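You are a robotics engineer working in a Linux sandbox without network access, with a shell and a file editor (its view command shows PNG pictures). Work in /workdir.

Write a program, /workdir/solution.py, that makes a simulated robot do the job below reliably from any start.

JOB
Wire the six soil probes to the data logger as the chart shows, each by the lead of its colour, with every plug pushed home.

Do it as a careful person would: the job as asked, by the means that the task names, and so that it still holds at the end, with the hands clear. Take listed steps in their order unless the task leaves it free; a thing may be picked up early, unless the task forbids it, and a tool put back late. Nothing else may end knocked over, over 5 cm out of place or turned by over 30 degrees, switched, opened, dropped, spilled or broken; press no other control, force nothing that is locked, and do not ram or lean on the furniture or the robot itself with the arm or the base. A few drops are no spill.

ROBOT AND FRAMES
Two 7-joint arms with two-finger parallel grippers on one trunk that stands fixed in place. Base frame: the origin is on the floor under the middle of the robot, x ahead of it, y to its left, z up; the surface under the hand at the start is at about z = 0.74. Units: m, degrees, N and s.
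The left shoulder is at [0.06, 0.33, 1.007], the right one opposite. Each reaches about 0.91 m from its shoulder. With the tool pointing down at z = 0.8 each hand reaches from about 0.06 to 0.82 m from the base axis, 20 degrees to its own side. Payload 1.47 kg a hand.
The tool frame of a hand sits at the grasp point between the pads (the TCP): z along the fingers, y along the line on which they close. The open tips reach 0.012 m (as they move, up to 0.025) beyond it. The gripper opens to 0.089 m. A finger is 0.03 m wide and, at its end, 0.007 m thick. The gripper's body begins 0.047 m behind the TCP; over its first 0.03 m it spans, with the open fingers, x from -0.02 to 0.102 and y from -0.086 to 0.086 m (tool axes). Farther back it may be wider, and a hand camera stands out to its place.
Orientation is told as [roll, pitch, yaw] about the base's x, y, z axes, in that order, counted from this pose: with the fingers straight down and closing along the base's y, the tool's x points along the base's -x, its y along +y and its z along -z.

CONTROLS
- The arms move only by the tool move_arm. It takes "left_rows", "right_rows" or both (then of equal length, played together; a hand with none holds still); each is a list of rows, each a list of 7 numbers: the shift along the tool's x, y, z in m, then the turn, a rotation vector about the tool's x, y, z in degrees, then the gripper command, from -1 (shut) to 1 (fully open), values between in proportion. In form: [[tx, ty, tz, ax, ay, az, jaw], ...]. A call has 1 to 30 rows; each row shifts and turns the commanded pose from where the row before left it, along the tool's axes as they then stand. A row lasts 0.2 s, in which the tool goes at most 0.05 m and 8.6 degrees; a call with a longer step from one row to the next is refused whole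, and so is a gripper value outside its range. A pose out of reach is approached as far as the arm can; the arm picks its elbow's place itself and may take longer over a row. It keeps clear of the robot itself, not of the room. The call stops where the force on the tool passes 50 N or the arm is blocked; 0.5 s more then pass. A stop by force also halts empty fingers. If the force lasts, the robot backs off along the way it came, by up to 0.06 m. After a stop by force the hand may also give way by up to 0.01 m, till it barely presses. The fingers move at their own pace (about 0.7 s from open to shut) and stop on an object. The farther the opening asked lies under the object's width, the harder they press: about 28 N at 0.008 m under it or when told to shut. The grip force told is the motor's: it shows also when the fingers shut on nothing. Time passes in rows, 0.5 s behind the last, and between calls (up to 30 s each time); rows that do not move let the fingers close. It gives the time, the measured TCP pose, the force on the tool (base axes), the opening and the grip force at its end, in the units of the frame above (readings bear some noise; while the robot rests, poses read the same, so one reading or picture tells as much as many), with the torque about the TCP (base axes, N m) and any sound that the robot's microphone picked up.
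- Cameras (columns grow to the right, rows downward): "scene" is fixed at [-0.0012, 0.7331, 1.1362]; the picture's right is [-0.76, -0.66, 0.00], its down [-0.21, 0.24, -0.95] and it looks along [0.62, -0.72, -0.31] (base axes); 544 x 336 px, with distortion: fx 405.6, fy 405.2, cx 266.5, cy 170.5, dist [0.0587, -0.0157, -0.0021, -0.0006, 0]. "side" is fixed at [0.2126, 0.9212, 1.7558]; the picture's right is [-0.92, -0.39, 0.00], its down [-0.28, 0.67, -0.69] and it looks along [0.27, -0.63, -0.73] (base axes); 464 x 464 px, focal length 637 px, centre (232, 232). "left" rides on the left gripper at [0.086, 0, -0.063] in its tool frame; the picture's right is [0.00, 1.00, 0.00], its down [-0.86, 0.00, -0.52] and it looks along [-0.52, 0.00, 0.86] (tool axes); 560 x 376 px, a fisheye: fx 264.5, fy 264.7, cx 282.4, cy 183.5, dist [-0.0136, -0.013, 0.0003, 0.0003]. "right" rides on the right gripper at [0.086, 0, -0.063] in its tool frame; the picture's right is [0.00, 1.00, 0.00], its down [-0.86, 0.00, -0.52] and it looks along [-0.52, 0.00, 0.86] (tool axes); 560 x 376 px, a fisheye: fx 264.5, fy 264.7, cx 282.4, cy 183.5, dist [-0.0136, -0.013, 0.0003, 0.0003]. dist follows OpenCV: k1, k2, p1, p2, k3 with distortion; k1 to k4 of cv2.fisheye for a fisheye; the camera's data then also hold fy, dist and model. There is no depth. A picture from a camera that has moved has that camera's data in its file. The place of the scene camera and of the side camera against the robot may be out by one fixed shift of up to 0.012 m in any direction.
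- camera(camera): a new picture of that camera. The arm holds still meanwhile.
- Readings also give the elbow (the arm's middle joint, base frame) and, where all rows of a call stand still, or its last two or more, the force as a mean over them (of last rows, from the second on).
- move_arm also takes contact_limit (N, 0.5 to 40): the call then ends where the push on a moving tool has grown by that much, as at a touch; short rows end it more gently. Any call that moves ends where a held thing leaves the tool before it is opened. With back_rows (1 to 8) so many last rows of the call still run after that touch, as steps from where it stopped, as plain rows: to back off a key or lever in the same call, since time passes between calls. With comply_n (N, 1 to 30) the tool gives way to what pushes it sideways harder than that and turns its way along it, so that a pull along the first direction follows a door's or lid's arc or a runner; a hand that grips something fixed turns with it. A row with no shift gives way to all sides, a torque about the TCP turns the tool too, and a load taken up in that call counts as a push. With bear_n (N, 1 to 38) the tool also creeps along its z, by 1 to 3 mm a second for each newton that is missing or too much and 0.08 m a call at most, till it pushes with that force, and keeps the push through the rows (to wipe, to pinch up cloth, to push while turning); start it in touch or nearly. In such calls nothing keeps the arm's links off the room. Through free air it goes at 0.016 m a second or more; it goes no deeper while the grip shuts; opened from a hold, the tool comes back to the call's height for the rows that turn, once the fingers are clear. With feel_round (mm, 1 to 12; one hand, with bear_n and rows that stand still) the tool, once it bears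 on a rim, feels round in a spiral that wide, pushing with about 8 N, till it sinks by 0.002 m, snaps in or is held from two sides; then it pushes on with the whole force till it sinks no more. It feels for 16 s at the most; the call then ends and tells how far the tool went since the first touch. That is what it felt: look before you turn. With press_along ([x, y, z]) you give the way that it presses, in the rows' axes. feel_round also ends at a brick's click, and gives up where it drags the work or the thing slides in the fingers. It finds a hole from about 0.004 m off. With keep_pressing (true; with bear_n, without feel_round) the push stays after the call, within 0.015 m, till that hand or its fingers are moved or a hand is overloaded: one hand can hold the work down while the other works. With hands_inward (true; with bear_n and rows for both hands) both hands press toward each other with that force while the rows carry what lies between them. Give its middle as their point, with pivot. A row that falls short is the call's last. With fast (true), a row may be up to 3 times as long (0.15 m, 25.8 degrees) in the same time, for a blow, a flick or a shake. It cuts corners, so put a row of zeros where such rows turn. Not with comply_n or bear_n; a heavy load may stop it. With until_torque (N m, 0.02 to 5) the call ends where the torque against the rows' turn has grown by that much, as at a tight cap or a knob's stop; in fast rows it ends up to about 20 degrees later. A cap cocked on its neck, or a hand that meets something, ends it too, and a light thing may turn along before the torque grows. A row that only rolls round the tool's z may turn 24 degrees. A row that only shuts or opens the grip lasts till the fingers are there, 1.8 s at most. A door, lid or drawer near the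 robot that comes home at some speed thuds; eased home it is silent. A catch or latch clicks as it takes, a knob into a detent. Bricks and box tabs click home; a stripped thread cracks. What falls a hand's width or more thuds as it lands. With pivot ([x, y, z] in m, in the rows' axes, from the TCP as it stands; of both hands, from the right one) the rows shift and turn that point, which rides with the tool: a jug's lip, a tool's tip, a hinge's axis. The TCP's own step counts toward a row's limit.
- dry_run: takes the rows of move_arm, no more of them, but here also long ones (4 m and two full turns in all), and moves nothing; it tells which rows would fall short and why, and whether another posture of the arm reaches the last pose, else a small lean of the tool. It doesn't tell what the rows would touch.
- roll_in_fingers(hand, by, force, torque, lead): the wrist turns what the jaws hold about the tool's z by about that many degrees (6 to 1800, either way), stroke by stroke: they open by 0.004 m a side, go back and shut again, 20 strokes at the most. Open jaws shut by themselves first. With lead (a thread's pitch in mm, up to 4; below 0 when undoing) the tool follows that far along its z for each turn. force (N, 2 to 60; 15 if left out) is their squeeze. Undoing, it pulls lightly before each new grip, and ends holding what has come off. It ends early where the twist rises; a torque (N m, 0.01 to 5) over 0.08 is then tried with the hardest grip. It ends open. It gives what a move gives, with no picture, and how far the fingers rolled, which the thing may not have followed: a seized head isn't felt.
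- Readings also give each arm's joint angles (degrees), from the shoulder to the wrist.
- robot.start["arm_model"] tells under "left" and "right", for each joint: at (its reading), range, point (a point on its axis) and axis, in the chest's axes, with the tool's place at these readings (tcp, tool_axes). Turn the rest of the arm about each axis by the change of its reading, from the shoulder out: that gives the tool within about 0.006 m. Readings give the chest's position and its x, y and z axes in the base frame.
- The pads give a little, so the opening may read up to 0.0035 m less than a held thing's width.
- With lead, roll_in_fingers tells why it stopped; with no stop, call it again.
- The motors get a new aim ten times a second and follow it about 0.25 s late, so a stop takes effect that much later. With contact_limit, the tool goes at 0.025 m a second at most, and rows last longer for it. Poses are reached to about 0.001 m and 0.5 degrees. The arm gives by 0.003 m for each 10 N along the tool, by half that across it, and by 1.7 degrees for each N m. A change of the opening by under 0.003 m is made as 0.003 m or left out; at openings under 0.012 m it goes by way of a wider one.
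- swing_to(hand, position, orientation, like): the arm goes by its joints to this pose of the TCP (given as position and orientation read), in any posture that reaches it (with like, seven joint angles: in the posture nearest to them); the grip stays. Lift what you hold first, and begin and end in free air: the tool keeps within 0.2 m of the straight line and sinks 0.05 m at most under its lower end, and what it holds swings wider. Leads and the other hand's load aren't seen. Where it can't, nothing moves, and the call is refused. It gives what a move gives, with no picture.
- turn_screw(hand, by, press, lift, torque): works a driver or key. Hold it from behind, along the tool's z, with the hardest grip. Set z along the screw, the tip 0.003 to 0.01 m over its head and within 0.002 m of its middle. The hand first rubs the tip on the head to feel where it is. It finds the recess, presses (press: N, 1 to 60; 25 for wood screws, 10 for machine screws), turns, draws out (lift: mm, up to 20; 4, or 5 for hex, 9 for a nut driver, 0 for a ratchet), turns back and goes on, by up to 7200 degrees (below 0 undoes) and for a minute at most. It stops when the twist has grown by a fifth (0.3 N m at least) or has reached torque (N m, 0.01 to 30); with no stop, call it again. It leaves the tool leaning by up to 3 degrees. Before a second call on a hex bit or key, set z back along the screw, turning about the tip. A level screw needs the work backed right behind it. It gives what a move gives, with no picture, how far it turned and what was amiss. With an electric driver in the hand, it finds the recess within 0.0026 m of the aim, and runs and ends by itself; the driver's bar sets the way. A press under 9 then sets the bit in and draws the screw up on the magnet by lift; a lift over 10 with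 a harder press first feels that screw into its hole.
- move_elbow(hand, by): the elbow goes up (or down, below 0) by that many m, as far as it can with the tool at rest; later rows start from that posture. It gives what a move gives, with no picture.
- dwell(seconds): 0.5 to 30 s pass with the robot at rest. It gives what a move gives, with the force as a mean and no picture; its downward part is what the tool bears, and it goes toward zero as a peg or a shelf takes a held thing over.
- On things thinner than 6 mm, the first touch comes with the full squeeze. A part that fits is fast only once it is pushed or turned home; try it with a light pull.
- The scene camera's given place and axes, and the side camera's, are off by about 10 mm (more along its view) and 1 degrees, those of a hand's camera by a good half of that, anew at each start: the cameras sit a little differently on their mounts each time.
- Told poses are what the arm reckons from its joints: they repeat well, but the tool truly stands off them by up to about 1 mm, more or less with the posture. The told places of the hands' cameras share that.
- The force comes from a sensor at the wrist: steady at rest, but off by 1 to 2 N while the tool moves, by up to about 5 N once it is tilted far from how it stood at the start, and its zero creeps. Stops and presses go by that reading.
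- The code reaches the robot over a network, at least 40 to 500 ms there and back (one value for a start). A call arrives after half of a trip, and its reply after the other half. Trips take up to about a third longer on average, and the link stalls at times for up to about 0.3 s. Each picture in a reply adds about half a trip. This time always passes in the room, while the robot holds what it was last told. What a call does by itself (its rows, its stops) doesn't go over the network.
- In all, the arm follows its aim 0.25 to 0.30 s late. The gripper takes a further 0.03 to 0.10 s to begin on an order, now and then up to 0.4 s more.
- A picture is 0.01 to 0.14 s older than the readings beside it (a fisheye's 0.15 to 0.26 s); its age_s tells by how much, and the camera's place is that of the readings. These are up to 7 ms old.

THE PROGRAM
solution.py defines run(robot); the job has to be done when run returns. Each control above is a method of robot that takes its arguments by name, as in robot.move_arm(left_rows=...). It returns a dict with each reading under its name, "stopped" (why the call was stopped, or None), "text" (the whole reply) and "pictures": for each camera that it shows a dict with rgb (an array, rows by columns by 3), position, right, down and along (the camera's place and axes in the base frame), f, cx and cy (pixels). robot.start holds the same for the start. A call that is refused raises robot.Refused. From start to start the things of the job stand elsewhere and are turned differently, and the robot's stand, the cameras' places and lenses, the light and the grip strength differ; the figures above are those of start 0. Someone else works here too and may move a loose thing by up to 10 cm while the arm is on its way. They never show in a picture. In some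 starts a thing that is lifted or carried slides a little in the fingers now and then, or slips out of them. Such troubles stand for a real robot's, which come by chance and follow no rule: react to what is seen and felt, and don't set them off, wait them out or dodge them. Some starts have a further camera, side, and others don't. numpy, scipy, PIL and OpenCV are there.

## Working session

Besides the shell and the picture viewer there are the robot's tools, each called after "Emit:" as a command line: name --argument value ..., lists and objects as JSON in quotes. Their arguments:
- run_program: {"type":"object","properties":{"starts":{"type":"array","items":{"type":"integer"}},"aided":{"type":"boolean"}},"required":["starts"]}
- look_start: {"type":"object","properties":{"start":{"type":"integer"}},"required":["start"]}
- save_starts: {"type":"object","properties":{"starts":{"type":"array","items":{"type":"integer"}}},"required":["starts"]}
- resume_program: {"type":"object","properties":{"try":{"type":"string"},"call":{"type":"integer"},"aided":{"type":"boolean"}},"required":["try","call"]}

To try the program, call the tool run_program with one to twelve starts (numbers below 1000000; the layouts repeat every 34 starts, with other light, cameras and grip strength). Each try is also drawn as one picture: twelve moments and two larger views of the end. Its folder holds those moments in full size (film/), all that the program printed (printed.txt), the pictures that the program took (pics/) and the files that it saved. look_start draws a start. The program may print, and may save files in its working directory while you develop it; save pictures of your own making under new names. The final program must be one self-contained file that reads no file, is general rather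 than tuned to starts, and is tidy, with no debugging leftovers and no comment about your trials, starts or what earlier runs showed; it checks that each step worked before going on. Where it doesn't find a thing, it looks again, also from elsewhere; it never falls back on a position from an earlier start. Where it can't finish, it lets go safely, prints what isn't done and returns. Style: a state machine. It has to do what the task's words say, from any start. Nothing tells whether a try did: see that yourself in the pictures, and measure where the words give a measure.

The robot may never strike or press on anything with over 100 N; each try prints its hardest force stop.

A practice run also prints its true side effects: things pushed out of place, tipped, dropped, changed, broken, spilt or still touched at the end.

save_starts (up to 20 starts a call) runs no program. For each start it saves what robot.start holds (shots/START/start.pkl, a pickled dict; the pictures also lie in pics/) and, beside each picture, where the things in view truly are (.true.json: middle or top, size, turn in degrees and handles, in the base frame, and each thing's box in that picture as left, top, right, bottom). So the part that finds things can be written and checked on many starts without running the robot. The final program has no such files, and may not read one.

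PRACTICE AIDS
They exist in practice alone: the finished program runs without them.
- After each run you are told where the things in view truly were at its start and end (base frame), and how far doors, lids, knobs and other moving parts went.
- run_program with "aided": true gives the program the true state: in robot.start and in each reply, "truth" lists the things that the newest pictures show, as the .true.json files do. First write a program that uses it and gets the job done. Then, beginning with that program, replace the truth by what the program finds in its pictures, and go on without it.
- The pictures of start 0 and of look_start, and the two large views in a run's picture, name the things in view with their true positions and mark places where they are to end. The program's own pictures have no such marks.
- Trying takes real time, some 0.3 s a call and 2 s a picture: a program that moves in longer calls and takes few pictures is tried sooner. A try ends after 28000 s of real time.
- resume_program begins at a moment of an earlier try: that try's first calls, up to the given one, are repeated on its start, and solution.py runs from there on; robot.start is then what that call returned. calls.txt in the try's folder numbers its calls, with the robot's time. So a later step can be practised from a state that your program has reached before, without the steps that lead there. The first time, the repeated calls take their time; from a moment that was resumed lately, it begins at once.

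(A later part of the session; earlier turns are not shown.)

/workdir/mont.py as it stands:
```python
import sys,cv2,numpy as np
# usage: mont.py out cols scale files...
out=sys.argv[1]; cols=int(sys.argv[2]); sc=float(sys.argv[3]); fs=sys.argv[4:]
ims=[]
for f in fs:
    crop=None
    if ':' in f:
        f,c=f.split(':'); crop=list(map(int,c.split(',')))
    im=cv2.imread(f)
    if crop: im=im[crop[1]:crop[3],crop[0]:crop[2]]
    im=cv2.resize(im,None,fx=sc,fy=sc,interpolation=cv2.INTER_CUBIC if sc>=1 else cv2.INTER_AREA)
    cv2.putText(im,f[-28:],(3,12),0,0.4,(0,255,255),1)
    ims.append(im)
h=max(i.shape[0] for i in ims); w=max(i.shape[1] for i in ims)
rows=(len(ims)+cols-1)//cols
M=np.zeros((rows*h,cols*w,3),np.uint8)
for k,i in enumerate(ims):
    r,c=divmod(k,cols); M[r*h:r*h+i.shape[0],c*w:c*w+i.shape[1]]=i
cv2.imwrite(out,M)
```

View /workdir/v/b.png

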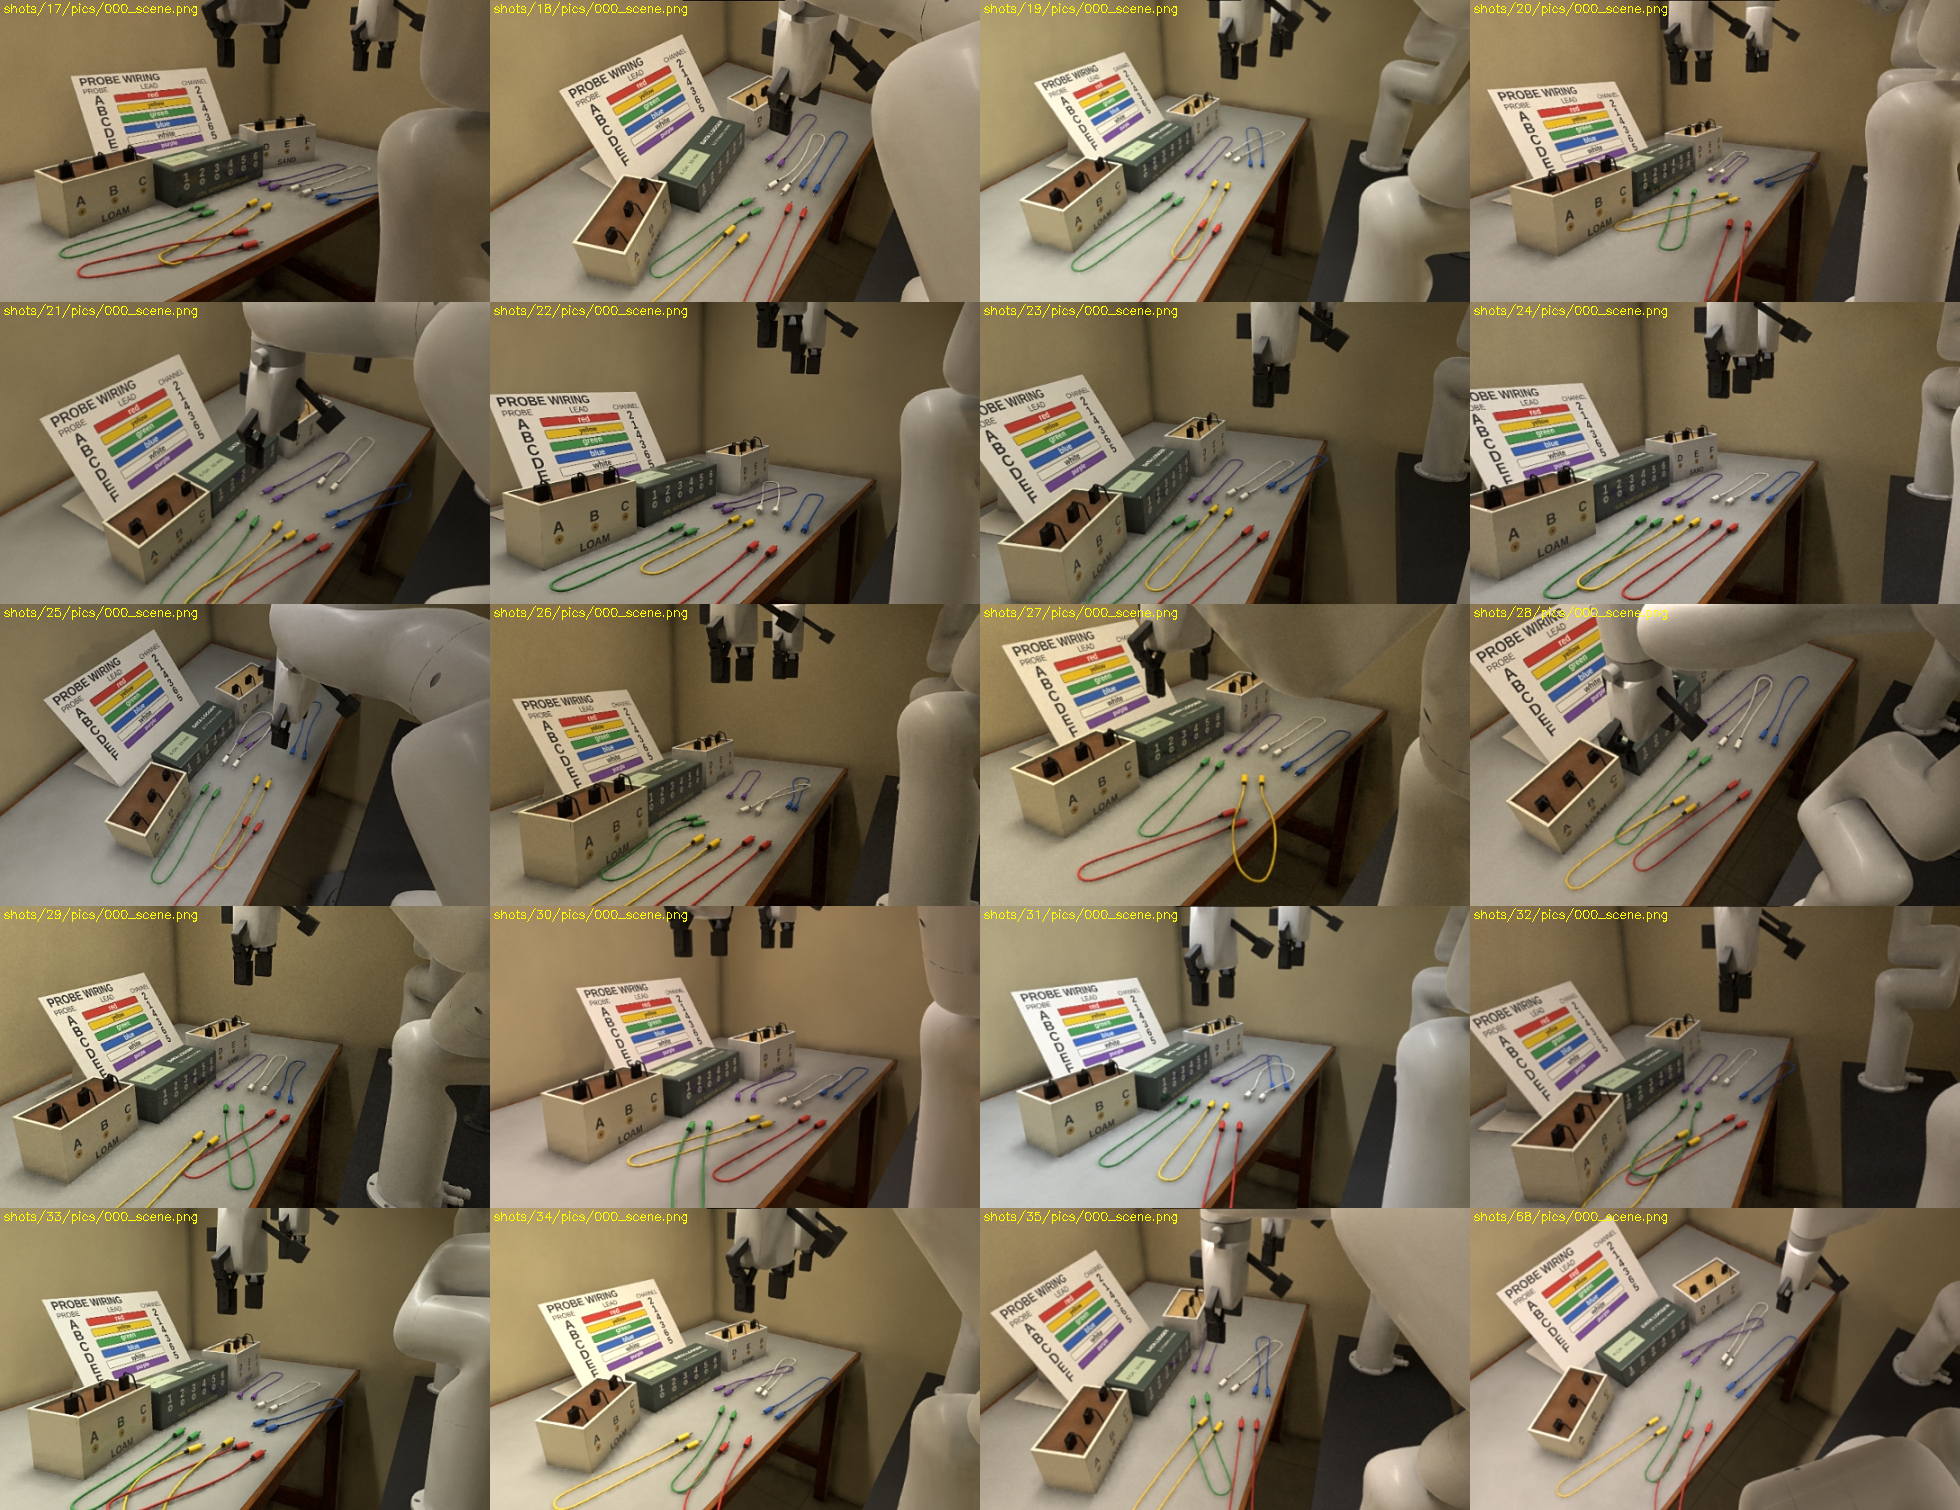

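View /workdir/v/c.png

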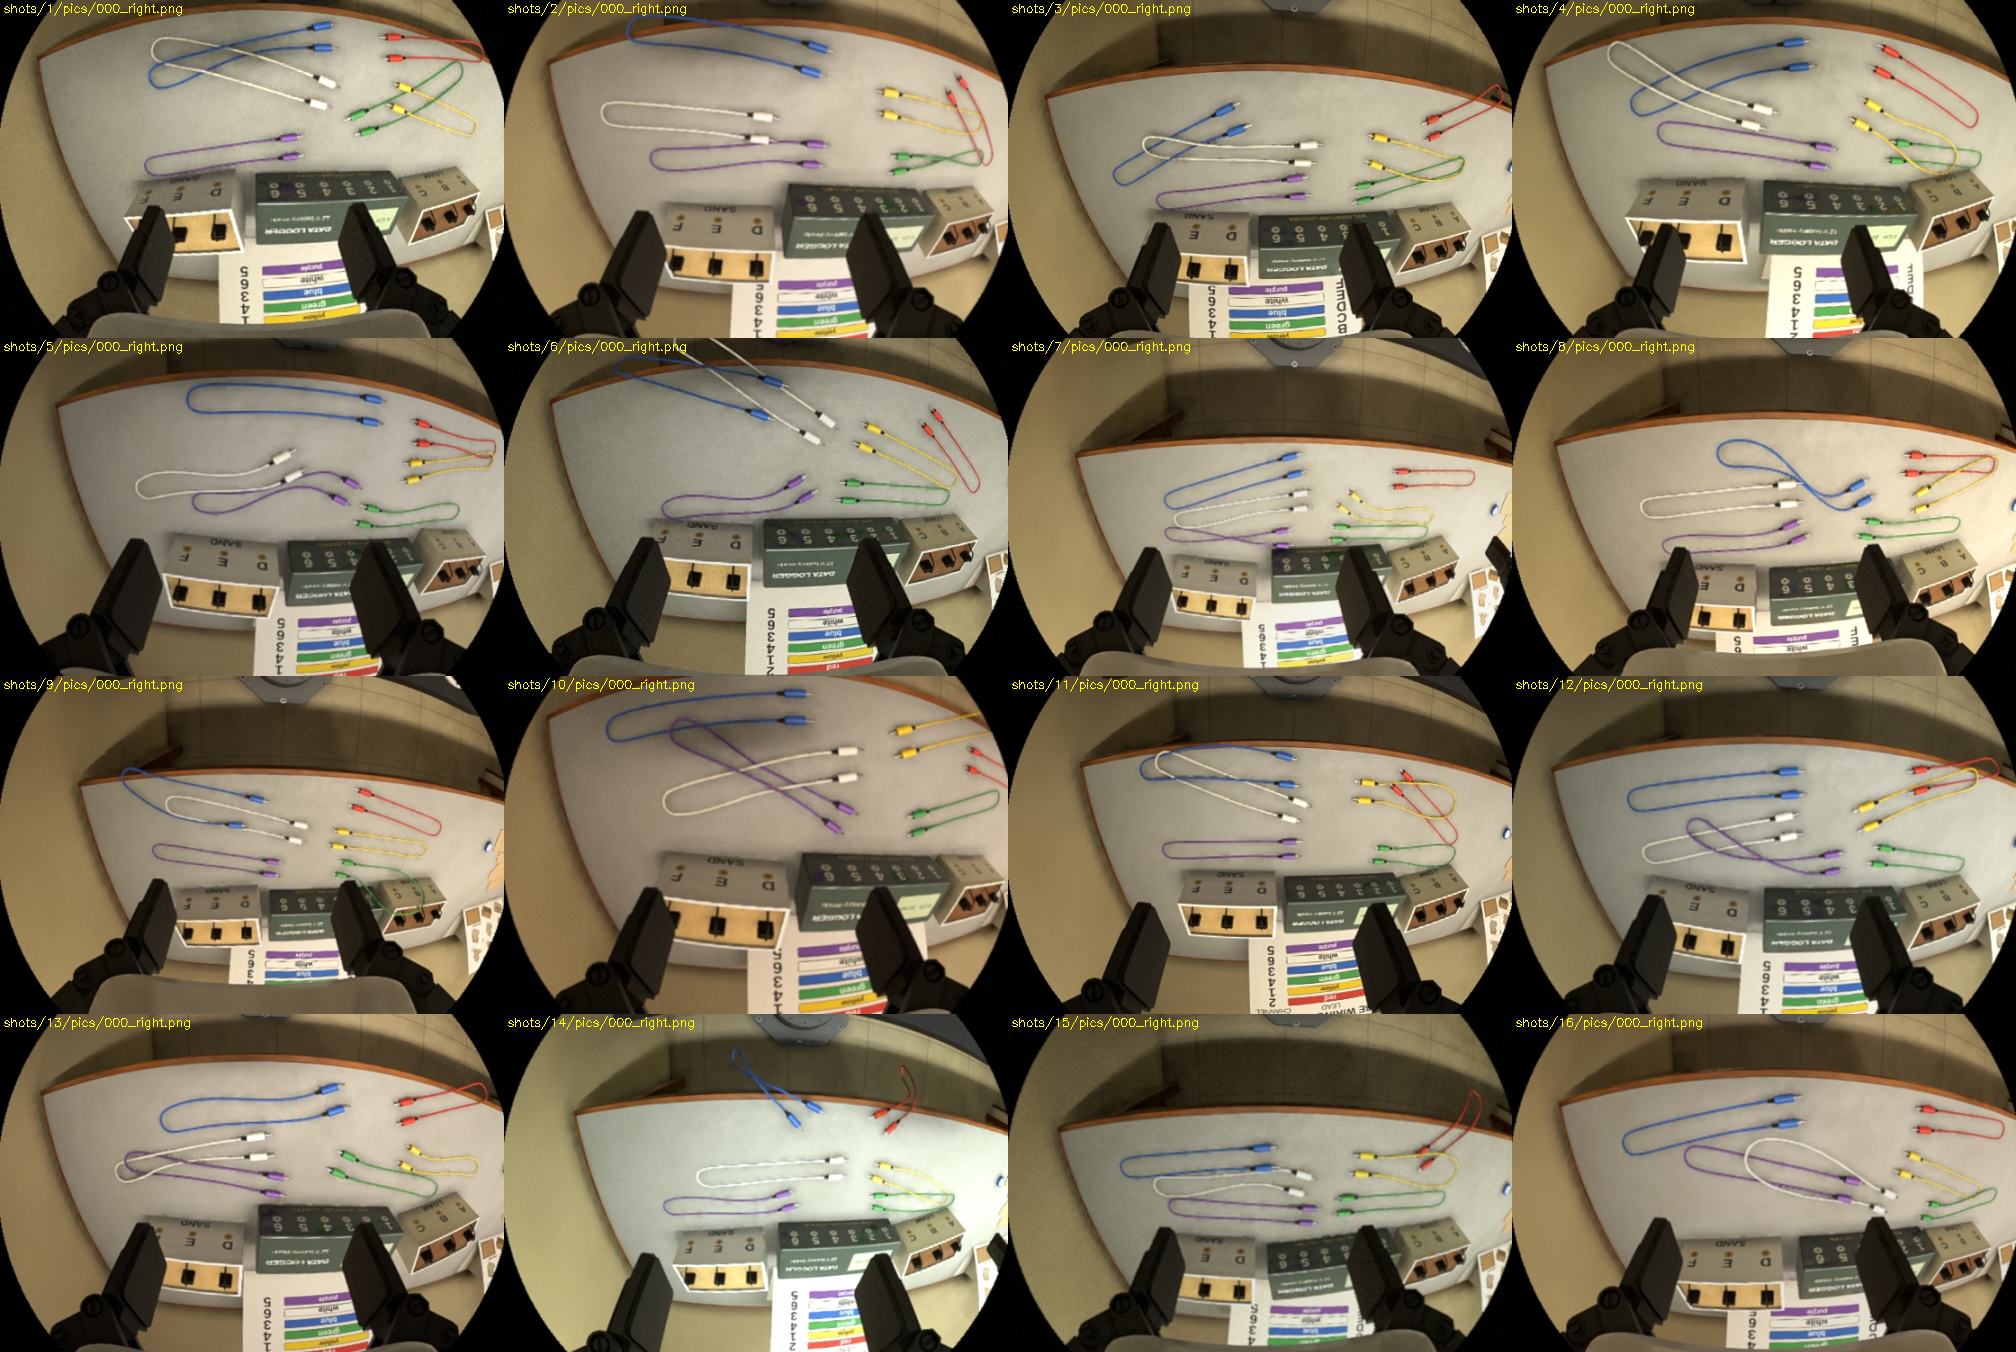

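```bash
cd /workdir; cat > solution.py <<'E'
import numpy as np, time, os, sys, pickle
from scipy.spatial.transform import Rotation as Rot
R0=np.diag([-1.,1,-1])
def rpy(r,p,y): return Rot.from_euler('xyz',[r,p,y],degrees=True).as_matrix()@R0
class B:
    def __init__(s,robot): s.r=robot; s.last=robot.start; s.jaw={'left':1,'right':1}; s.log=[]
    def pose(s,h): return np.array(s.last[h+'_position']), rpy(*s.last[h+'_orientation'])
    def rows(s,h,p,R,step=0.04,ang=8):
        p0,Ra=s.pose(h); rv=Rot.from_matrix(Ra.T@R).as_rotvec()
        n=int(max(1,np.ceil(np.linalg.norm(p-p0)/step),np.ceil(np.degrees(np.linalg.norm(rv))/ang)))
        out=[]
        for i in range(n):
            Ri=Ra@Rot.from_rotvec(rv*i/n).as_matrix()
            out.append(list(Ri.T@(p-p0)/n)+list(np.degrees(rv)/n)+[s.jaw[h]])
        return [[float(x) for x in r] for r in out]
    def go(s,h,p,R,**k):
        t=time.time()
        s.last=s.r.move_arm(**{h+'_rows':s.rows(h,np.array(p),R)},**k)
        print('go',h,p,'->',s.last[h+'_position'],s.last[h+'_orientation'],s.last[h+'_joint angles'],s.last['stopped'],list(s.last.get('pictures',{})),s.last['time_s'],round(time.time()-t,1))
    def cam(s,c):
        t=time.time()
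        r=s.r.camera(camera=c); s.log.append(r); print('cam',c,round(time.time()-t,1),list(r)); return r
def run(robot):
    print(os.getcwd(),os.listdir('.'),__file__, os.path.exists('/workdir/mont.py'))
    b=B(robot)
    b.go('right',[0.62,0.02,0.84],rpy(0,-15,0)); print(b.last['text']); b.cam('right')
    b.go('right',[0.62,0.07,0.80],rpy(0,0,0)); b.cam('right'); b.cam('scene')
    b.go('right',[0.60,-0.18,0.80],rpy(0,0,-10)); b.cam('right')
    b.go('right',[0.55,-0.05,0.95],rpy(0,-35,0)); b.cam('right')
    b.go('right',[0.53,-0.02,0.83],rpy(0,0,0)); b.cam('right')
    print(robot.dry_run(right_rows=[[0,0,0,0,0,-10,1]]*12)['text'])
    b.jaw['right']=-0.6
    b.go('right',[0.53,-0.02,0.80],rpy(0,0,0)); b.cam('right'); b.cam('scene')
    b.go('right',[0.45,-0.25,0.95],rpy(0,0,0))
    b.go('left',[0.58,0.30,0.82],rpy(0,0,15)); b.cam('left'); b.cam('scene')
    b.go('left',[0.52,0.28,0.82],rpy(0,0,0))
    print(robot.dry_run(left_rows=[[0,0,0,0,0,10,1]]*12)['text'])
    pickle.dump(b.log,open('log.pkl','wb'))
E
```

```text
(no output)
```

Emit:
run_program --starts '[0]'

```text
start 0: the program ran to its end; ended at 26 s after 21 calls; force stops 0; side effects: none; picture: runs/003_start0/film.png
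truly, at the start (base frame, m): probe lead middle [0.404, 0.375, 0.74]; probe plug middle [0.433, 0.2, 0.746], turned -166.0 degrees; probe plug middle [0.465, 0.25, 0.747], turned -176.0 degrees; probe lead middle [0.588, 0.433, 0.742]; probe plug middle [0.529, 0.284, 0.746], turned 105.0 degrees; probe plug middle [0.566, 0.274, 0.746], turned 48.0 degrees; probe lead middle [0.492, 0.281, 0.744]; probe plug middle [0.523, 0.131, 0.746], turned 22.0 degrees; probe plug middle [0.563, 0.129, 0.746], turned 23.0 degrees; probe lead middle [0.423, -0.098, 0.742]; probe plug middle [0.425, 0.063, 0.746], turned 0.0 degrees; probe plug middle [0.463, 0.058, 0.746], turned 165.0 degrees; probe lead middle [0.551, -0.173, 0.743]; probe plug middle [0.515, -0.012, 0.746], turned 10.0 degrees; probe plug middle [0.538, -0.018, 0.746], turned 9.0 degrees; probe lead middle [0.58, -0.108, 0.746]
truly, at the end (base frame, m): probe lead middle [0.404, 0.375, 0.74]; probe plug middle [0.433, 0.2, 0.746], turned -166.0 degrees; probe plug middle [0.465, 0.25, 0.747], turned -176.0 degrees; probe lead middle [0.588, 0.433, 0.742]; probe plug middle [0.529, 0.284, 0.746], turned 105.0 degrees; probe plug middle [0.566, 0.274, 0.746], turned 48.0 degrees; probe lead middle [0.492, 0.281, 0.744]; probe plug middle [0.523, 0.131, 0.746], turned 22.0 degrees; probe plug middle [0.563, 0.129, 0.746], turned 23.0 degrees; probe lead middle [0.423, -0.098, 0.742]; probe plug middle [0.425, 0.063, 0.746], turned 0.0 degrees; probe plug middle [0.463, 0.058, 0.746], turned 165.0 degrees; probe lead middle [0.551, -0.173, 0.743]; probe plug middle [0.515, -0.012, 0.746], turned 10.0 degrees; probe plug middle [0.538, -0.018, 0.746], turned 9.0 degrees; probe lead middle [0.58, -0.108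, 0.746]
2, 1.2451]
right_position: [0.6199, 0.02, 0.8412]
right_orientation: [0.2, -15.1, 0.0]
right_contact_force: [-0.2, 0.0, -0.2]
right_wrist_torque: [0.01, -0.03, 0.01]
right_finger_gap: 0.0888
right_finger_force: 0.3
right_joint angles: [32.1, 36.0, 2.2, 91.7, -14.7, 40.5, -136.0]
right_elbow: [0.241, -0.214, 1.2129]
right joints allow a turn about the tool's z of: [350.0, -50.0]
chest position: [0.0, 0.0002, 1.0069]
chest axes: [[1.0, 0.0, 0.0], [0.0, 1.0, 0.0], [0.0, 0.0, 1.0]]
cam right 0.7 ['stopped', 'text', 'taken', 'pictures']
go right [0.62, 0.07, 0.8] -> [0.6202, 0.0696, 0.7995] [-0.3, 0.0, 0.2] [31.3, 55.8, 7.7, 60.7, -7.3, 64.0, -141.4] None [] 4.8 0.6
cam right 0.6 ['stopped', 'text', 'taken', 'pictures']
cam scene 0.5 ['stopped', 'text', 'taken', 'pictures']
go right [0.6, -0.18, 0.8] -> [0.599, -0.179, 0.7987] [0.2, 0.1, -10.0] [11.6, 29.4, 4.4, 106.4, -2.8, 44.3, -152.5] None [] 8.8 1.1
cam right 0.6 ['stopped', 'text', 'taken', 'pictures']
go right [0.55, -0.05, 0.95] -> [0.5496, -0.0495, 0.9496] [0.0, -35.0, -0.1] [32.1, 4.3, 0.7, 125.4, -44.2, 26.7, -111.1] None [] 11.3 0.8
cam right 0.8 ['stopped', 'text', 'taken', 'pictures']
go right [0.53, -0.02, 0.83] -> [0.5308, -0.0212, 0.8303] [0.1, -0.2, -0.1] [26.6, 26.9, 7.5, 104.8, -4.6, 48.5, -143.5] None [] 14.4 1.0
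cam right 0.7 ['stopped', 'text', 'taken', 'pictures']
right hand would fall short: row 8, 9, 10, 11, 12 (row 8: joint 7 at its end (1 is at the shoulder); short by 0.0 m and 10.0 degrees; another posture of the arm reaches the last pose)
go right [0.53, -0.02, 0.8] -> [0.5301, -0.0199, 0.7998] [-0.2, 0.2, -0.1] [26.7, 30.1, 7.5, 105.2, -5.4, 45.3, -143.0] None [] 16.8 0.6
cam right 0.9 ['stopped', 'text', 'taken', 'pictures']
cam scene 0.5 ['stopped', 'text', 'taken', 'pictures']
go right [0.45, -0.25, 0.95] -> [0.4509, -0.2489, 0.9502] [-0.1, -0.1, 0.1] [10.9, -12.3, 0.8, 133.0, 0.1, 59.3, -168.4] None [] 21.0 1.2
go left [0.58, 0.3, 0.82] -> [0.5795, 0.2998, 0.8198] [0.1, 0.3, 15.2] [132.3, -35.2, -123.4, 113.4, -37.4, 52.2, -136.2] None [] 23.7 1.0
cam left 0.8 ['stopped', 'text', 'taken', 'pictures']
cam scene 0.5 ['stopped', 'text', 'taken', 'pictures']
go left [0.52, 0.28, 0.82] -> [0.5197, 0.2798, 0.8197] [0.2, -0.3, 0.0] [121.9, -27.9, -113.6, 127.5, -36.6, 46.4, -147.5] None [] 25.9 0.5
left hand would fall short: row 6, 7, 8, 9, 10, 11, 12 (row 6: joint 7 at its end (1 is at the shoulder); short by 0.0 m and 9.0 degrees; another posture of the arm reaches the last pose)
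```

```bash
cd /workdir; ls runs/003_start0 runs/003_start0/pics; head -c 1500 runs/003_start0/printed.txt; cat runs/003_start0/calls.txt | cut -c1-150 | head; python3 mont.py v/a.png 3 1.2 runs/003_start0/pics/*.png
```

```text
runs/003_start0:
calls.txt
film
film.png
log.pkl
pics
printed.txt
solution.py

runs/003_start0/pics:
000_left.json
000_left.png
000_right.json
000_right.png
000_scene.json
000_scene.png
000_side.json
000_side.png
002_right.json
002_right.png
004_right.json
004_right.png
006_scene.json
006_scene.png
008_right.json
008_right.png
011_right.json
011_right.png
013_right.json
013_right.png
017_right.json
017_right.png
018_scene.json
018_scene.png
022_left.json
022_left.png
023_scene.json
023_scene.png
/workdir/runs/003_start0 ['.link', 'solution.py', 'printed.txt', 'pics'] solution.py True
go right [0.62, 0.02, 0.84] -> [0.6199, 0.02, 0.8412] [0.2, -15.1, 0.0] [32.1, 36.0, 2.2, 91.7, -14.7, 40.5, -136.0] None [] 3.0 1.1
time_s: 3.0
left_position: [0.3696, 0.2788, 1.0778]
left_orientation: [0.0, 0.1, 0.0]
left_contact_force: [0.3, 0.3, 0.2]
left_wrist_torque: [-0.04, 0.05, 0.0]
left_finger_gap: 0.0888
left_finger_force: 0.1
left_joint angles: [66.2, -44.6, -37.2, 126.4, -25.1, 91.6, -142.9]
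left_elbow: [0.0179, 0.5042, 1.2451]
right_position: [0.6199, 0.02, 0.8412]
right_orientation: [0.2, -15.1, 0.0]
right_contact_force: [-0.2, 0.0, -0.2]
right_wrist_torque: [0.01, -0.03, 0.01]
right_finger_gap: 0.0888
right_finger_force: 0.3
right_joint angles: [32.1, 36.0, 2.2, 91.7, -14.7, 40.5, -136.0]
right_elbow: [0.241, -0.214, 1.2129]
right joints allow a turn about the tool's z of: [350.0, -50.0]
chest position: [0.0, 0.0002, 1.0069]
chest axes: [[1.0, 0.0, 0.0], [0.0, 1.0, 0.0], [0.0, 0.0, 1.0]]
cam right 0.7 ['stopped', 'text', 'taken', 'pictures']
go right [0.62, 0.07, 0.8] -> [0.6202, 0.0696, 0.7995] [-0.3, 0.0, 0.2] [31.3, 55.8, 7.7, 60.7, -7.3, 64.0, -141.4] None [] 4.8 0.6
cam right 0.6 ['stopped', 'text', 'taken', 'pictures']
cam scene 0.5 ['stopped', 'text', 'taken', 'pictures']
go right [0.6, -0.18, 0.8] -> [0.599, -0.179, 0.7987] [0.2, 0.1, -10.0] [11.6, 29.4, 4.4, 106.4, -2.8, 44.3, -152.5] None [] 8.8 1.1
cam right 0.6 ['stopped', 'text', 'taken', 'pictures']
go right1 3.0 s move_arm
2 3.3 s camera
3 4.8 s move_arm
4 5.1 s camera
5 5.6 s camera
6 8.8 s move_arm
7 9.1 s camera
8 11.3 s move_arm
9 11.6 s camera
10 14.4 s move_arm
```

View /workdir/v/a.png

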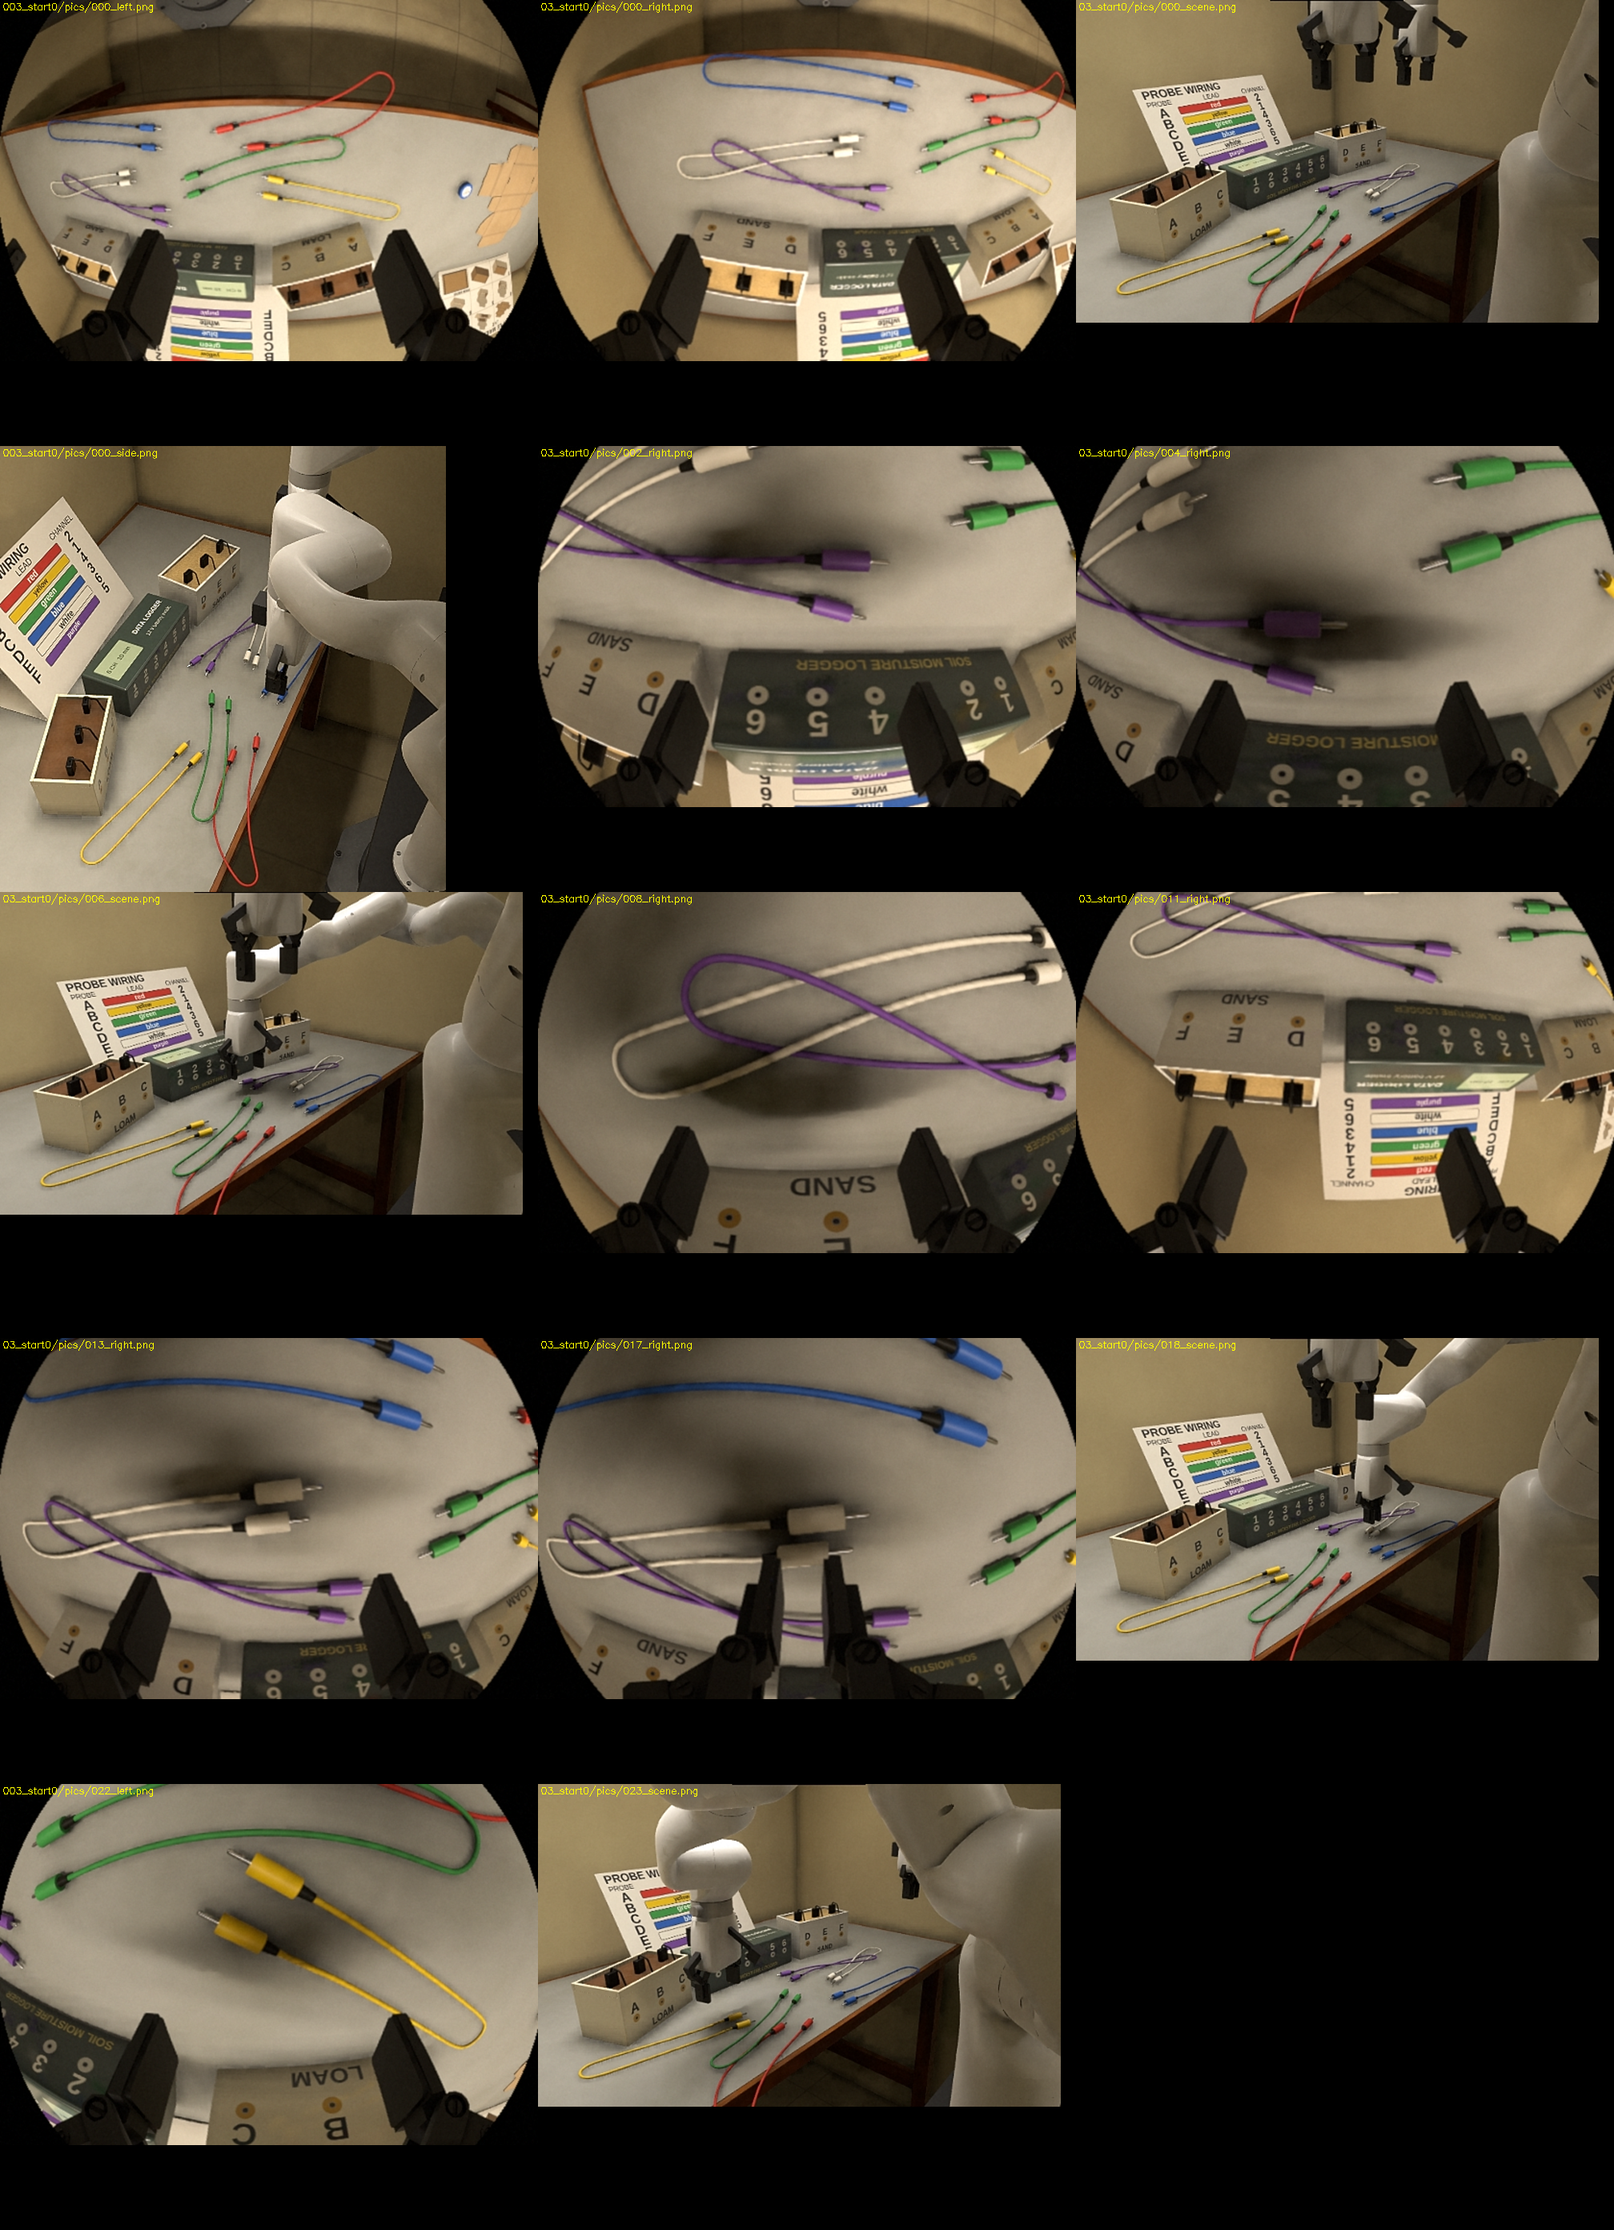

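```bash
cd /workdir; cat > geo.py <<'E'
import numpy as np, json, cv2, pickle
from scipy.spatial.transform import Rotation as Rot
R0=np.diag([-1.,1,-1])
def rpy(r,p,y): return Rot.from_euler('xyz',[r,p,y],degrees=True).as_matrix()@R0
def load(f):
    p=json.load(open(f[:-4]+'.json')); p['rgb']=cv2.imread(f)[:,:,::-1].copy(); return p
def ray(p,uv):
    uv=np.asarray(uv,float).reshape(-1,1,2)
    K=np.array([[p['f'],0,p['cx']],[0,p.get('fy',p['f']),p['cy']],[0,0,1]])
    if p.get('model')=='fisheye': n=cv2.fisheye.undistortPoints(uv,K,np.array(p['dist'],float))
    else: n=cv2.undistortPoints(uv,K,np.array(p.get('dist',[0]*5),float))
    n=n.reshape(-1,2); d=n[:,:1]*np.array(p['right'])+n[:,1:]*np.array(p['down'])+np.array(p['along'])
    return d/np.linalg.norm(d,axis=1,keepdims=True)
def tri(obs):
    A=np.zeros((3,3)); b=np.zeros(3)
    for p,uv in obs:
        d=ray(p,uv)[0]; M=np.eye(3)-np.outer(d,d); A+=M; b+=M@np.array(p['position'])
    return np.linalg.solve(A,b)
def onz(p,uv,z):
    d=ray(p,uv); c=np.array(p['position']); return c+d*((z-c[2])/d[:,2:])
class Arm:
    def __init__(s,m,chest=np.array([0,0,1.007])):
        s.at=np.array(m['at']); s.rng=np.array(m['range']); s.pt=np.array(m['point'])+chest; s.ax=np.array(m['axis']); s.ax/=np.linalg.norm(s.ax,axis=1,keepdims=True)
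        s.tcp=np.array(m['tcp'])+chest; s.R=np.array(m['tool_axes']).T
    def fk(s,q):
        R=np.eye(3); t=np.zeros(3); P=[];A=[]
        for i in range(7):
            P.append(R@s.pt[i]+t); A.append(R@s.ax[i])
            Ri=cv2.Rodrigues(s.ax[i]*np.radians(q[i]-s.at[i]))[0]
            t=R@(s.pt[i]-Ri@s.pt[i])+t; R=R@Ri
        return R@s.tcp+t,R@s.R,np.array(P),np.array(A)
E
cat > t1.py <<'E'
from geo import *
P={n:load(f'runs/003_start0/pics/{n}.png') for n in ['002_right','004_right','008_right','011_right','013_right','022_left','000_left','000_right']}
s=2016/1642/1.2
def px(x,y,col,row): return (x*s-col*560,y*s-row*464)
print('6',tri([(P['002_right'],px(770,709,1,1)),(P['011_right'],px(1397,1046,2,2))]))
print('5',tri([(P['002_right'],px(832,709,1,1)),(P['011_right'],px(1435,1048,2,2)),(P['004_right'],px(1299,793,2,1))]))
print('4',tri([(P['002_right'],px(891,708,1,1)),(P['011_right'],px(1470,1049,2,2)),(P['004_right'],px(1372,792,2,1))]))
print('1',tri([(P['002_right'],px(1016,696,1,1)),(P['011_right'],px(1549,1051,2,2))]))
print('E',tri([(P['008_right'],px(850,1241,1,2)),(P['011_right'],px(1260,1035,2,2)),(P['002_right'],px(608,676,1,1))]))
print('F',tri([(P['008_right'],px(741,1239,1,2)),(P['011_right'],px(1209,1034,2,2))]))
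print('D',tri([(P['011_right'],px(1322,1037,2,2)),(P['002_right'],px(667,691,1,1))]))
print('B',tri([(P['022_left'],px(338,2140,0,4)),(P['000_left'],px(326,254,0,0))]))
print('C',tri([(P['022_left'],px(250,2146,0,4)),(P['000_left'],px(290,263,0,0))]))
print('yellow',onz(P['022_left'],[px(232,1882,0,4),px(254,1896,0,4),px(305,1920,0,4),px(322,1929,0,4)],0.7465))
import glob
for st in range(34):
    t={}
    for c in ['left','right','scene','side']:
        for o in json.load(open(f'shots/{st}/pics/000_{c}.true.json'))['things']:
            if o['name']=='probe plug': t[tuple(o['centre'])]=o
    s=pickle.load(open(f'shots/{st}/start.pkl','rb'))
    C=np.array(list(t)); print(st,len(t),C.min(0),C.max(0),list(s['pictures']),s['left_position'],s['right_position'],s['chest position'],s['pictures']['left']['f'],s['pictures']['left']['rgb'].shape)
E
python3 t1.py | cut -c1-230
```

```text
6 [ 0.68835477 -0.01905119  0.79418638]
5 [0.68561027 0.02522637 0.79799793]
4 [0.69047544 0.07023124 0.79431585]
1 [0.65474993 0.16054413 0.81328562]
E [ 0.66836819 -0.17440135  0.79019741]
F [ 0.64589716 -0.23519507  0.79764038]
D [ 0.67396753 -0.10199841  0.79218478]
B [0.6767061  0.3800908  0.78639564]
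C [0.69389751 0.30784219 0.79198367]
yellow [[0.51724565 0.25830287 0.7465    ]
 [0.52205038 0.27141419 0.7465    ]
 [0.52773329 0.30125325 0.7465    ]
 [0.52994552 0.31190542 0.7465    ]]
0 10 [ 0.425 -0.018  0.746] [0.566 0.284 0.747] ['scene', 'right', 'left', 'side'] [0.3696, 0.2789, 1.0778] [0.4566, -0.0763, 1.0377] [0.0, 0.0002, 1.0069] 264.5 (376, 560, 3)
1 10 [ 0.317 -0.088  0.746] [0.496 0.073 0.747] ['scene', 'right', 'left', 'side'] [0.3743, 0.1149, 1.0793] [0.4205, -0.1934, 1.0465] [0.0001, 0.0002, 1.0072] 264.5 (376, 560, 3)
2 10 [ 0.375 -0.139  0.746] [0.58  0.238 0.747] ['scene', 'right', 'left', 'side'] [0.399, 0.2347, 1.0926] [0.4407, -0.142, 1.0274] [0.0, 0.0001, 1.0069] 264.5 (376, 560, 3)
3 10 [ 0.455 -0.2    0.746] [0.64  0.192 0.747] ['scene', 'right', 'left', 'side'] [0.407, 0.221, 1.0682] [0.4386, -0.1483, 1.0285] [0.0001, 0.0, 1.007] 264.5 (376, 560, 3)
4 10 [ 0.369 -0.059  0.746] [0.566 0.212 0.747] ['scene', 'right', 'left', 'side'] [0.4012, 0.2921, 1.0357] [0.4612, -0.0384, 1.0281] [-0.0001, 0.0001, 1.007] 264.5 (376, 560, 3)
5 10 [ 0.365 -0.168  0.746] [0.604 0.09  0.747] ['scene', 'right', 'left', 'side'] [0.3478, 0.1803, 1.1194] [0.4133, -0.2079, 1.0428] [-0.0, 0.0, 1.007] 264.5 (376, 560, 3)
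6 10 [ 0.373 -0.156  0.746] [0.585 0.183 0.75 ] ['scene', 'right', 'left', 'side'] [0.3698, 0.1291, 1.0915] [0.4344, -0.1591, 1.0605] [0.0, -0.0, 1.0068] 264.5 (376, 560, 3)
7 10 [ 0.422 -0.103  0.746] [0.626 0.15  0.746] ['scene', 'right', 'left', 'side'] [0.4203, 0.1933, 1.0398] [0.3563, -0.162, 1.1006] [0.0001, -0.0001, 1.0071] 264.5 (376, 560, 3)
8 10 [ 0.444 -0.161  0.746] [0.624 0.123 0.747] ['scene', 'right', 'left', 'side'] [0.422, 0.1899, 1.0791] [0.4214, -0.1919, 1.0282] [0.0, 0.0002, 1.0072] 264.5 (376, 560, 3)
9 10 [ 0.422 -0.17   0.746] [0.639 0.095 0.747] ['scene', 'right', 'left', 'side'] [0.3506, 0.1751, 1.1041] [0.3683, -0.1325, 1.1086] [0.0002, -0.0001, 1.0071] 264.5 (376, 560, 3)
10 10 [ 0.328 -0.113  0.746] [0.534 0.248 0.747] ['scene', 'right', 'left', 'side'] [0.383, 0.2602, 1.1124] [0.4352, -0.1582, 1.0156] [-0.0002, 0.0, 1.0072] 264.5 (376, 560, 3)
11 10 [ 0.363 -0.105  0.746] [0.596 0.15  0.747] ['scene', 'right', 'left', 'side'] [0.3909, 0.2473, 1.1112] [0.3632, -0.1454, 1.1155] [-0.0001, 0.0002, 1.007] 264.5 (376, 560, 3)
12 10 [ 0.416 -0.118  0.746] [0.613 0.126 0.746] ['scene', 'right', 'left', 'side'] [0.4258, 0.1822, 1.0318] [0.4371, -0.1521, 1.0393] [-0.0001, -0.0002, 1.0069] 264.5 (376, 560, 3)
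13 10 [ 0.434 -0.05   0.746] [0.585 0.259 0.747] ['scene', 'right', 'left', 'side'] [0.37, 0.2781, 1.1245] [0.4588, -0.0556, 1.0456] [0.0001, 0.0002, 1.0068] 264.5 (376, 560, 3)
14 10 [ 0.357 -0.121  0.746] [0.585 0.1   0.748] ['scene', 'right', 'left', 'side'] [0.427, 0.1783, 1.0482] [0.3469, -0.182, 1.1105] [-0.0001, 0.0001, 1.0071] 264.5 (376, 560, 3)
15 10 [ 0.505 -0.154  0.746] [0.649 0.184 0.747] ['scene', 'right', 'left', 'side'] [0.3684, 0.1325, 1.0739] [0.4357, -0.1554, 1.0431] [0.0, 0.0002, 1.0071] 264.5 (376, 560, 3)
16 10 [ 0.425 -0.121  0.746] [0.664 0.216 0.746] ['scene', 'right', 'left', 'side'] [0.3878, 0.2527, 1.1067] [0.439, -0.1469, 1.0177] [0.0001, 0.0001, 1.007] 264.5 (376, 560, 3)
17 10 [ 0.42  -0.081  0.746] [0.614 0.195 0.747] ['scene', 'right', 'left', 'side'] [0.4168, 0.2017, 1.0733] [0.4259, -0.1805, 1.042] [0.0001, 0.0, 1.007] 264.5 (376, 560, 3)
18 10 [ 0.339 -0.042  0.746] [0.474 0.201 0.746] ['scene', 'right', 'left', 'side'] [0.3371, 0.1999, 1.124] [0.3815, -0.0905, 1.084] [0.0001, -0.0001, 1.0069] 264.5 (376, 560, 3)
19 10 [ 0.391 -0.154  0.746] [0.566 0.181 0.747] ['scene', 'right', 'left', 'side'] [0.3673, 0.1361, 1.1176] [0.3629, -0.1473, 1.0992] [0.0001, -0.0001, 1.0069] 264.5 (376, 560, 3)
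20 10 [ 0.321 -0.181  0.746] [0.553 0.143 0.747] ['scene', 'right', 'left', 'side'] [0.4261, 0.1804, 1.0461] [0.4189, -0.198, 1.0573] [0.0001, 0.0001, 1.0069] 264.5 (376, 560, 3)
21 10 [ 0.326 -0.086  0.746] [0.531 0.142 0.747] ['scene', 'right', 'left', 'side'] [0.4003, 0.232, 1.0583] [0.3797, -0.0952, 1.1044] [0.0002, -0.0, 1.0071] 264.5 (376, 560, 3)
22 10 [ 0.317 -0.006  0.746] [0.542 0.214 0.747] ['scene', 'right', 'left', 'side'] [0.3353, 0.2024, 1.1182] [0.387, -0.0641, 1.0815] [-0.0, 0.0001, 1.0069] 264.5 (376, 560, 3)
23 10 [ 0.422 -0.072  0.746] [0.614 0.18  0.746] ['scene', 'right', 'left', 'side'] [0.3963, 0.2377, 1.0633] [0.377, -0.1052, 1.125] [-0.0001, -0.0002, 1.007] 264.5 (376, 560, 3)
24 10 [ 0.422 -0.089  0.746] [0.632 0.15  0.746] ['scene', 'right', 'left', 'side'] [0.4048, 0.2243, 1.032] [0.454, -0.0878, 1.0435] [-0.0001, -0.0, 1.007] 264.5 (376, 560, 3)
25 10 [ 0.389 -0.133  0.746] [0.603 0.168 0.746] ['scene', 'right', 'left', 'side'] [0.3711, 0.1246, 1.0883] [0.443, -0.1347, 1.0416] [-0.0001, 0.0002, 1.0069] 264.5 (376, 560, 3)
26 10 [ 0.332 -0.029  0.746] [0.532 0.247 0.747] ['scene', 'right', 'left', 'side'] [0.386, 0.2551, 1.0686] [0.3881, -0.0584, 1.0666] [-0.0001, 0.0002, 1.007] 264.5 (376, 560, 3)
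27 10 [ 0.377 -0.079  0.746] [0.579 0.214 0.746] ['scene', 'right', 'left', 'side'] [0.4509, 0.2853, 1.0249] [0.4253, -0.1821, 1.0284] [0.0001, -0.0001, 1.007] 264.5 (376, 560, 3)
28 10 [ 0.322 -0.047  0.746] [0.491 0.242 0.747] ['scene', 'right', 'left', 'side'] [0.427, 0.3205, 1.0239] [0.3803, -0.0904, 1.1087] [0.0, 0.0001, 1.007] 264.5 (376, 560, 3)
29 10 [0.321 0.041 0.746] [0.471 0.317 0.747] ['scene', 'right', 'left', 'side'] [0.3621, 0.2884, 1.097] [0.4609, -0.0452, 1.1185] [-0.0001, 0.0001, 1.0069] 264.5 (376, 560, 3)
30 10 [ 0.315 -0.11   0.746] [0.535 0.223 0.747] ['scene', 'right', 'left', 'side'] [0.4589, 0.274, 1.0986] [0.4955, -0.0753, 1.1098] [0.0001, 0.0, 1.0071] 264.5 (376, 560, 3)
31 10 [ 0.371 -0.126  0.746] [0.579 0.141 0.746] ['scene', 'right', 'left', 'side'] [0.4295, 0.1709, 1.0334] [0.3754, -0.1119, 1.0755] [-0.0, 0.0, 1.0071] 264.5 (376, 560, 3)
32 10 [ 0.378 -0.207  0.746] [0.548 0.095 0.746] ['scene', 'right', 'left', 'side'] [0.3775, 0.1052, 1.0654] [0.4288, -0.1744, 1.0769] [0.0001, 0.0001, 1.0069] 264.5 (376, 560, 3)
33 10 [0.388 0.056 0.746] [0.577 0.336 0.747] ['scene', 'right', 'left', 'side'] [0.4077, 0.3446, 1.032] [0.4606, -0.0456, 1.119] [0.0001, 0.0002, 1.0071] 264.5 (376, 560, 3)
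```

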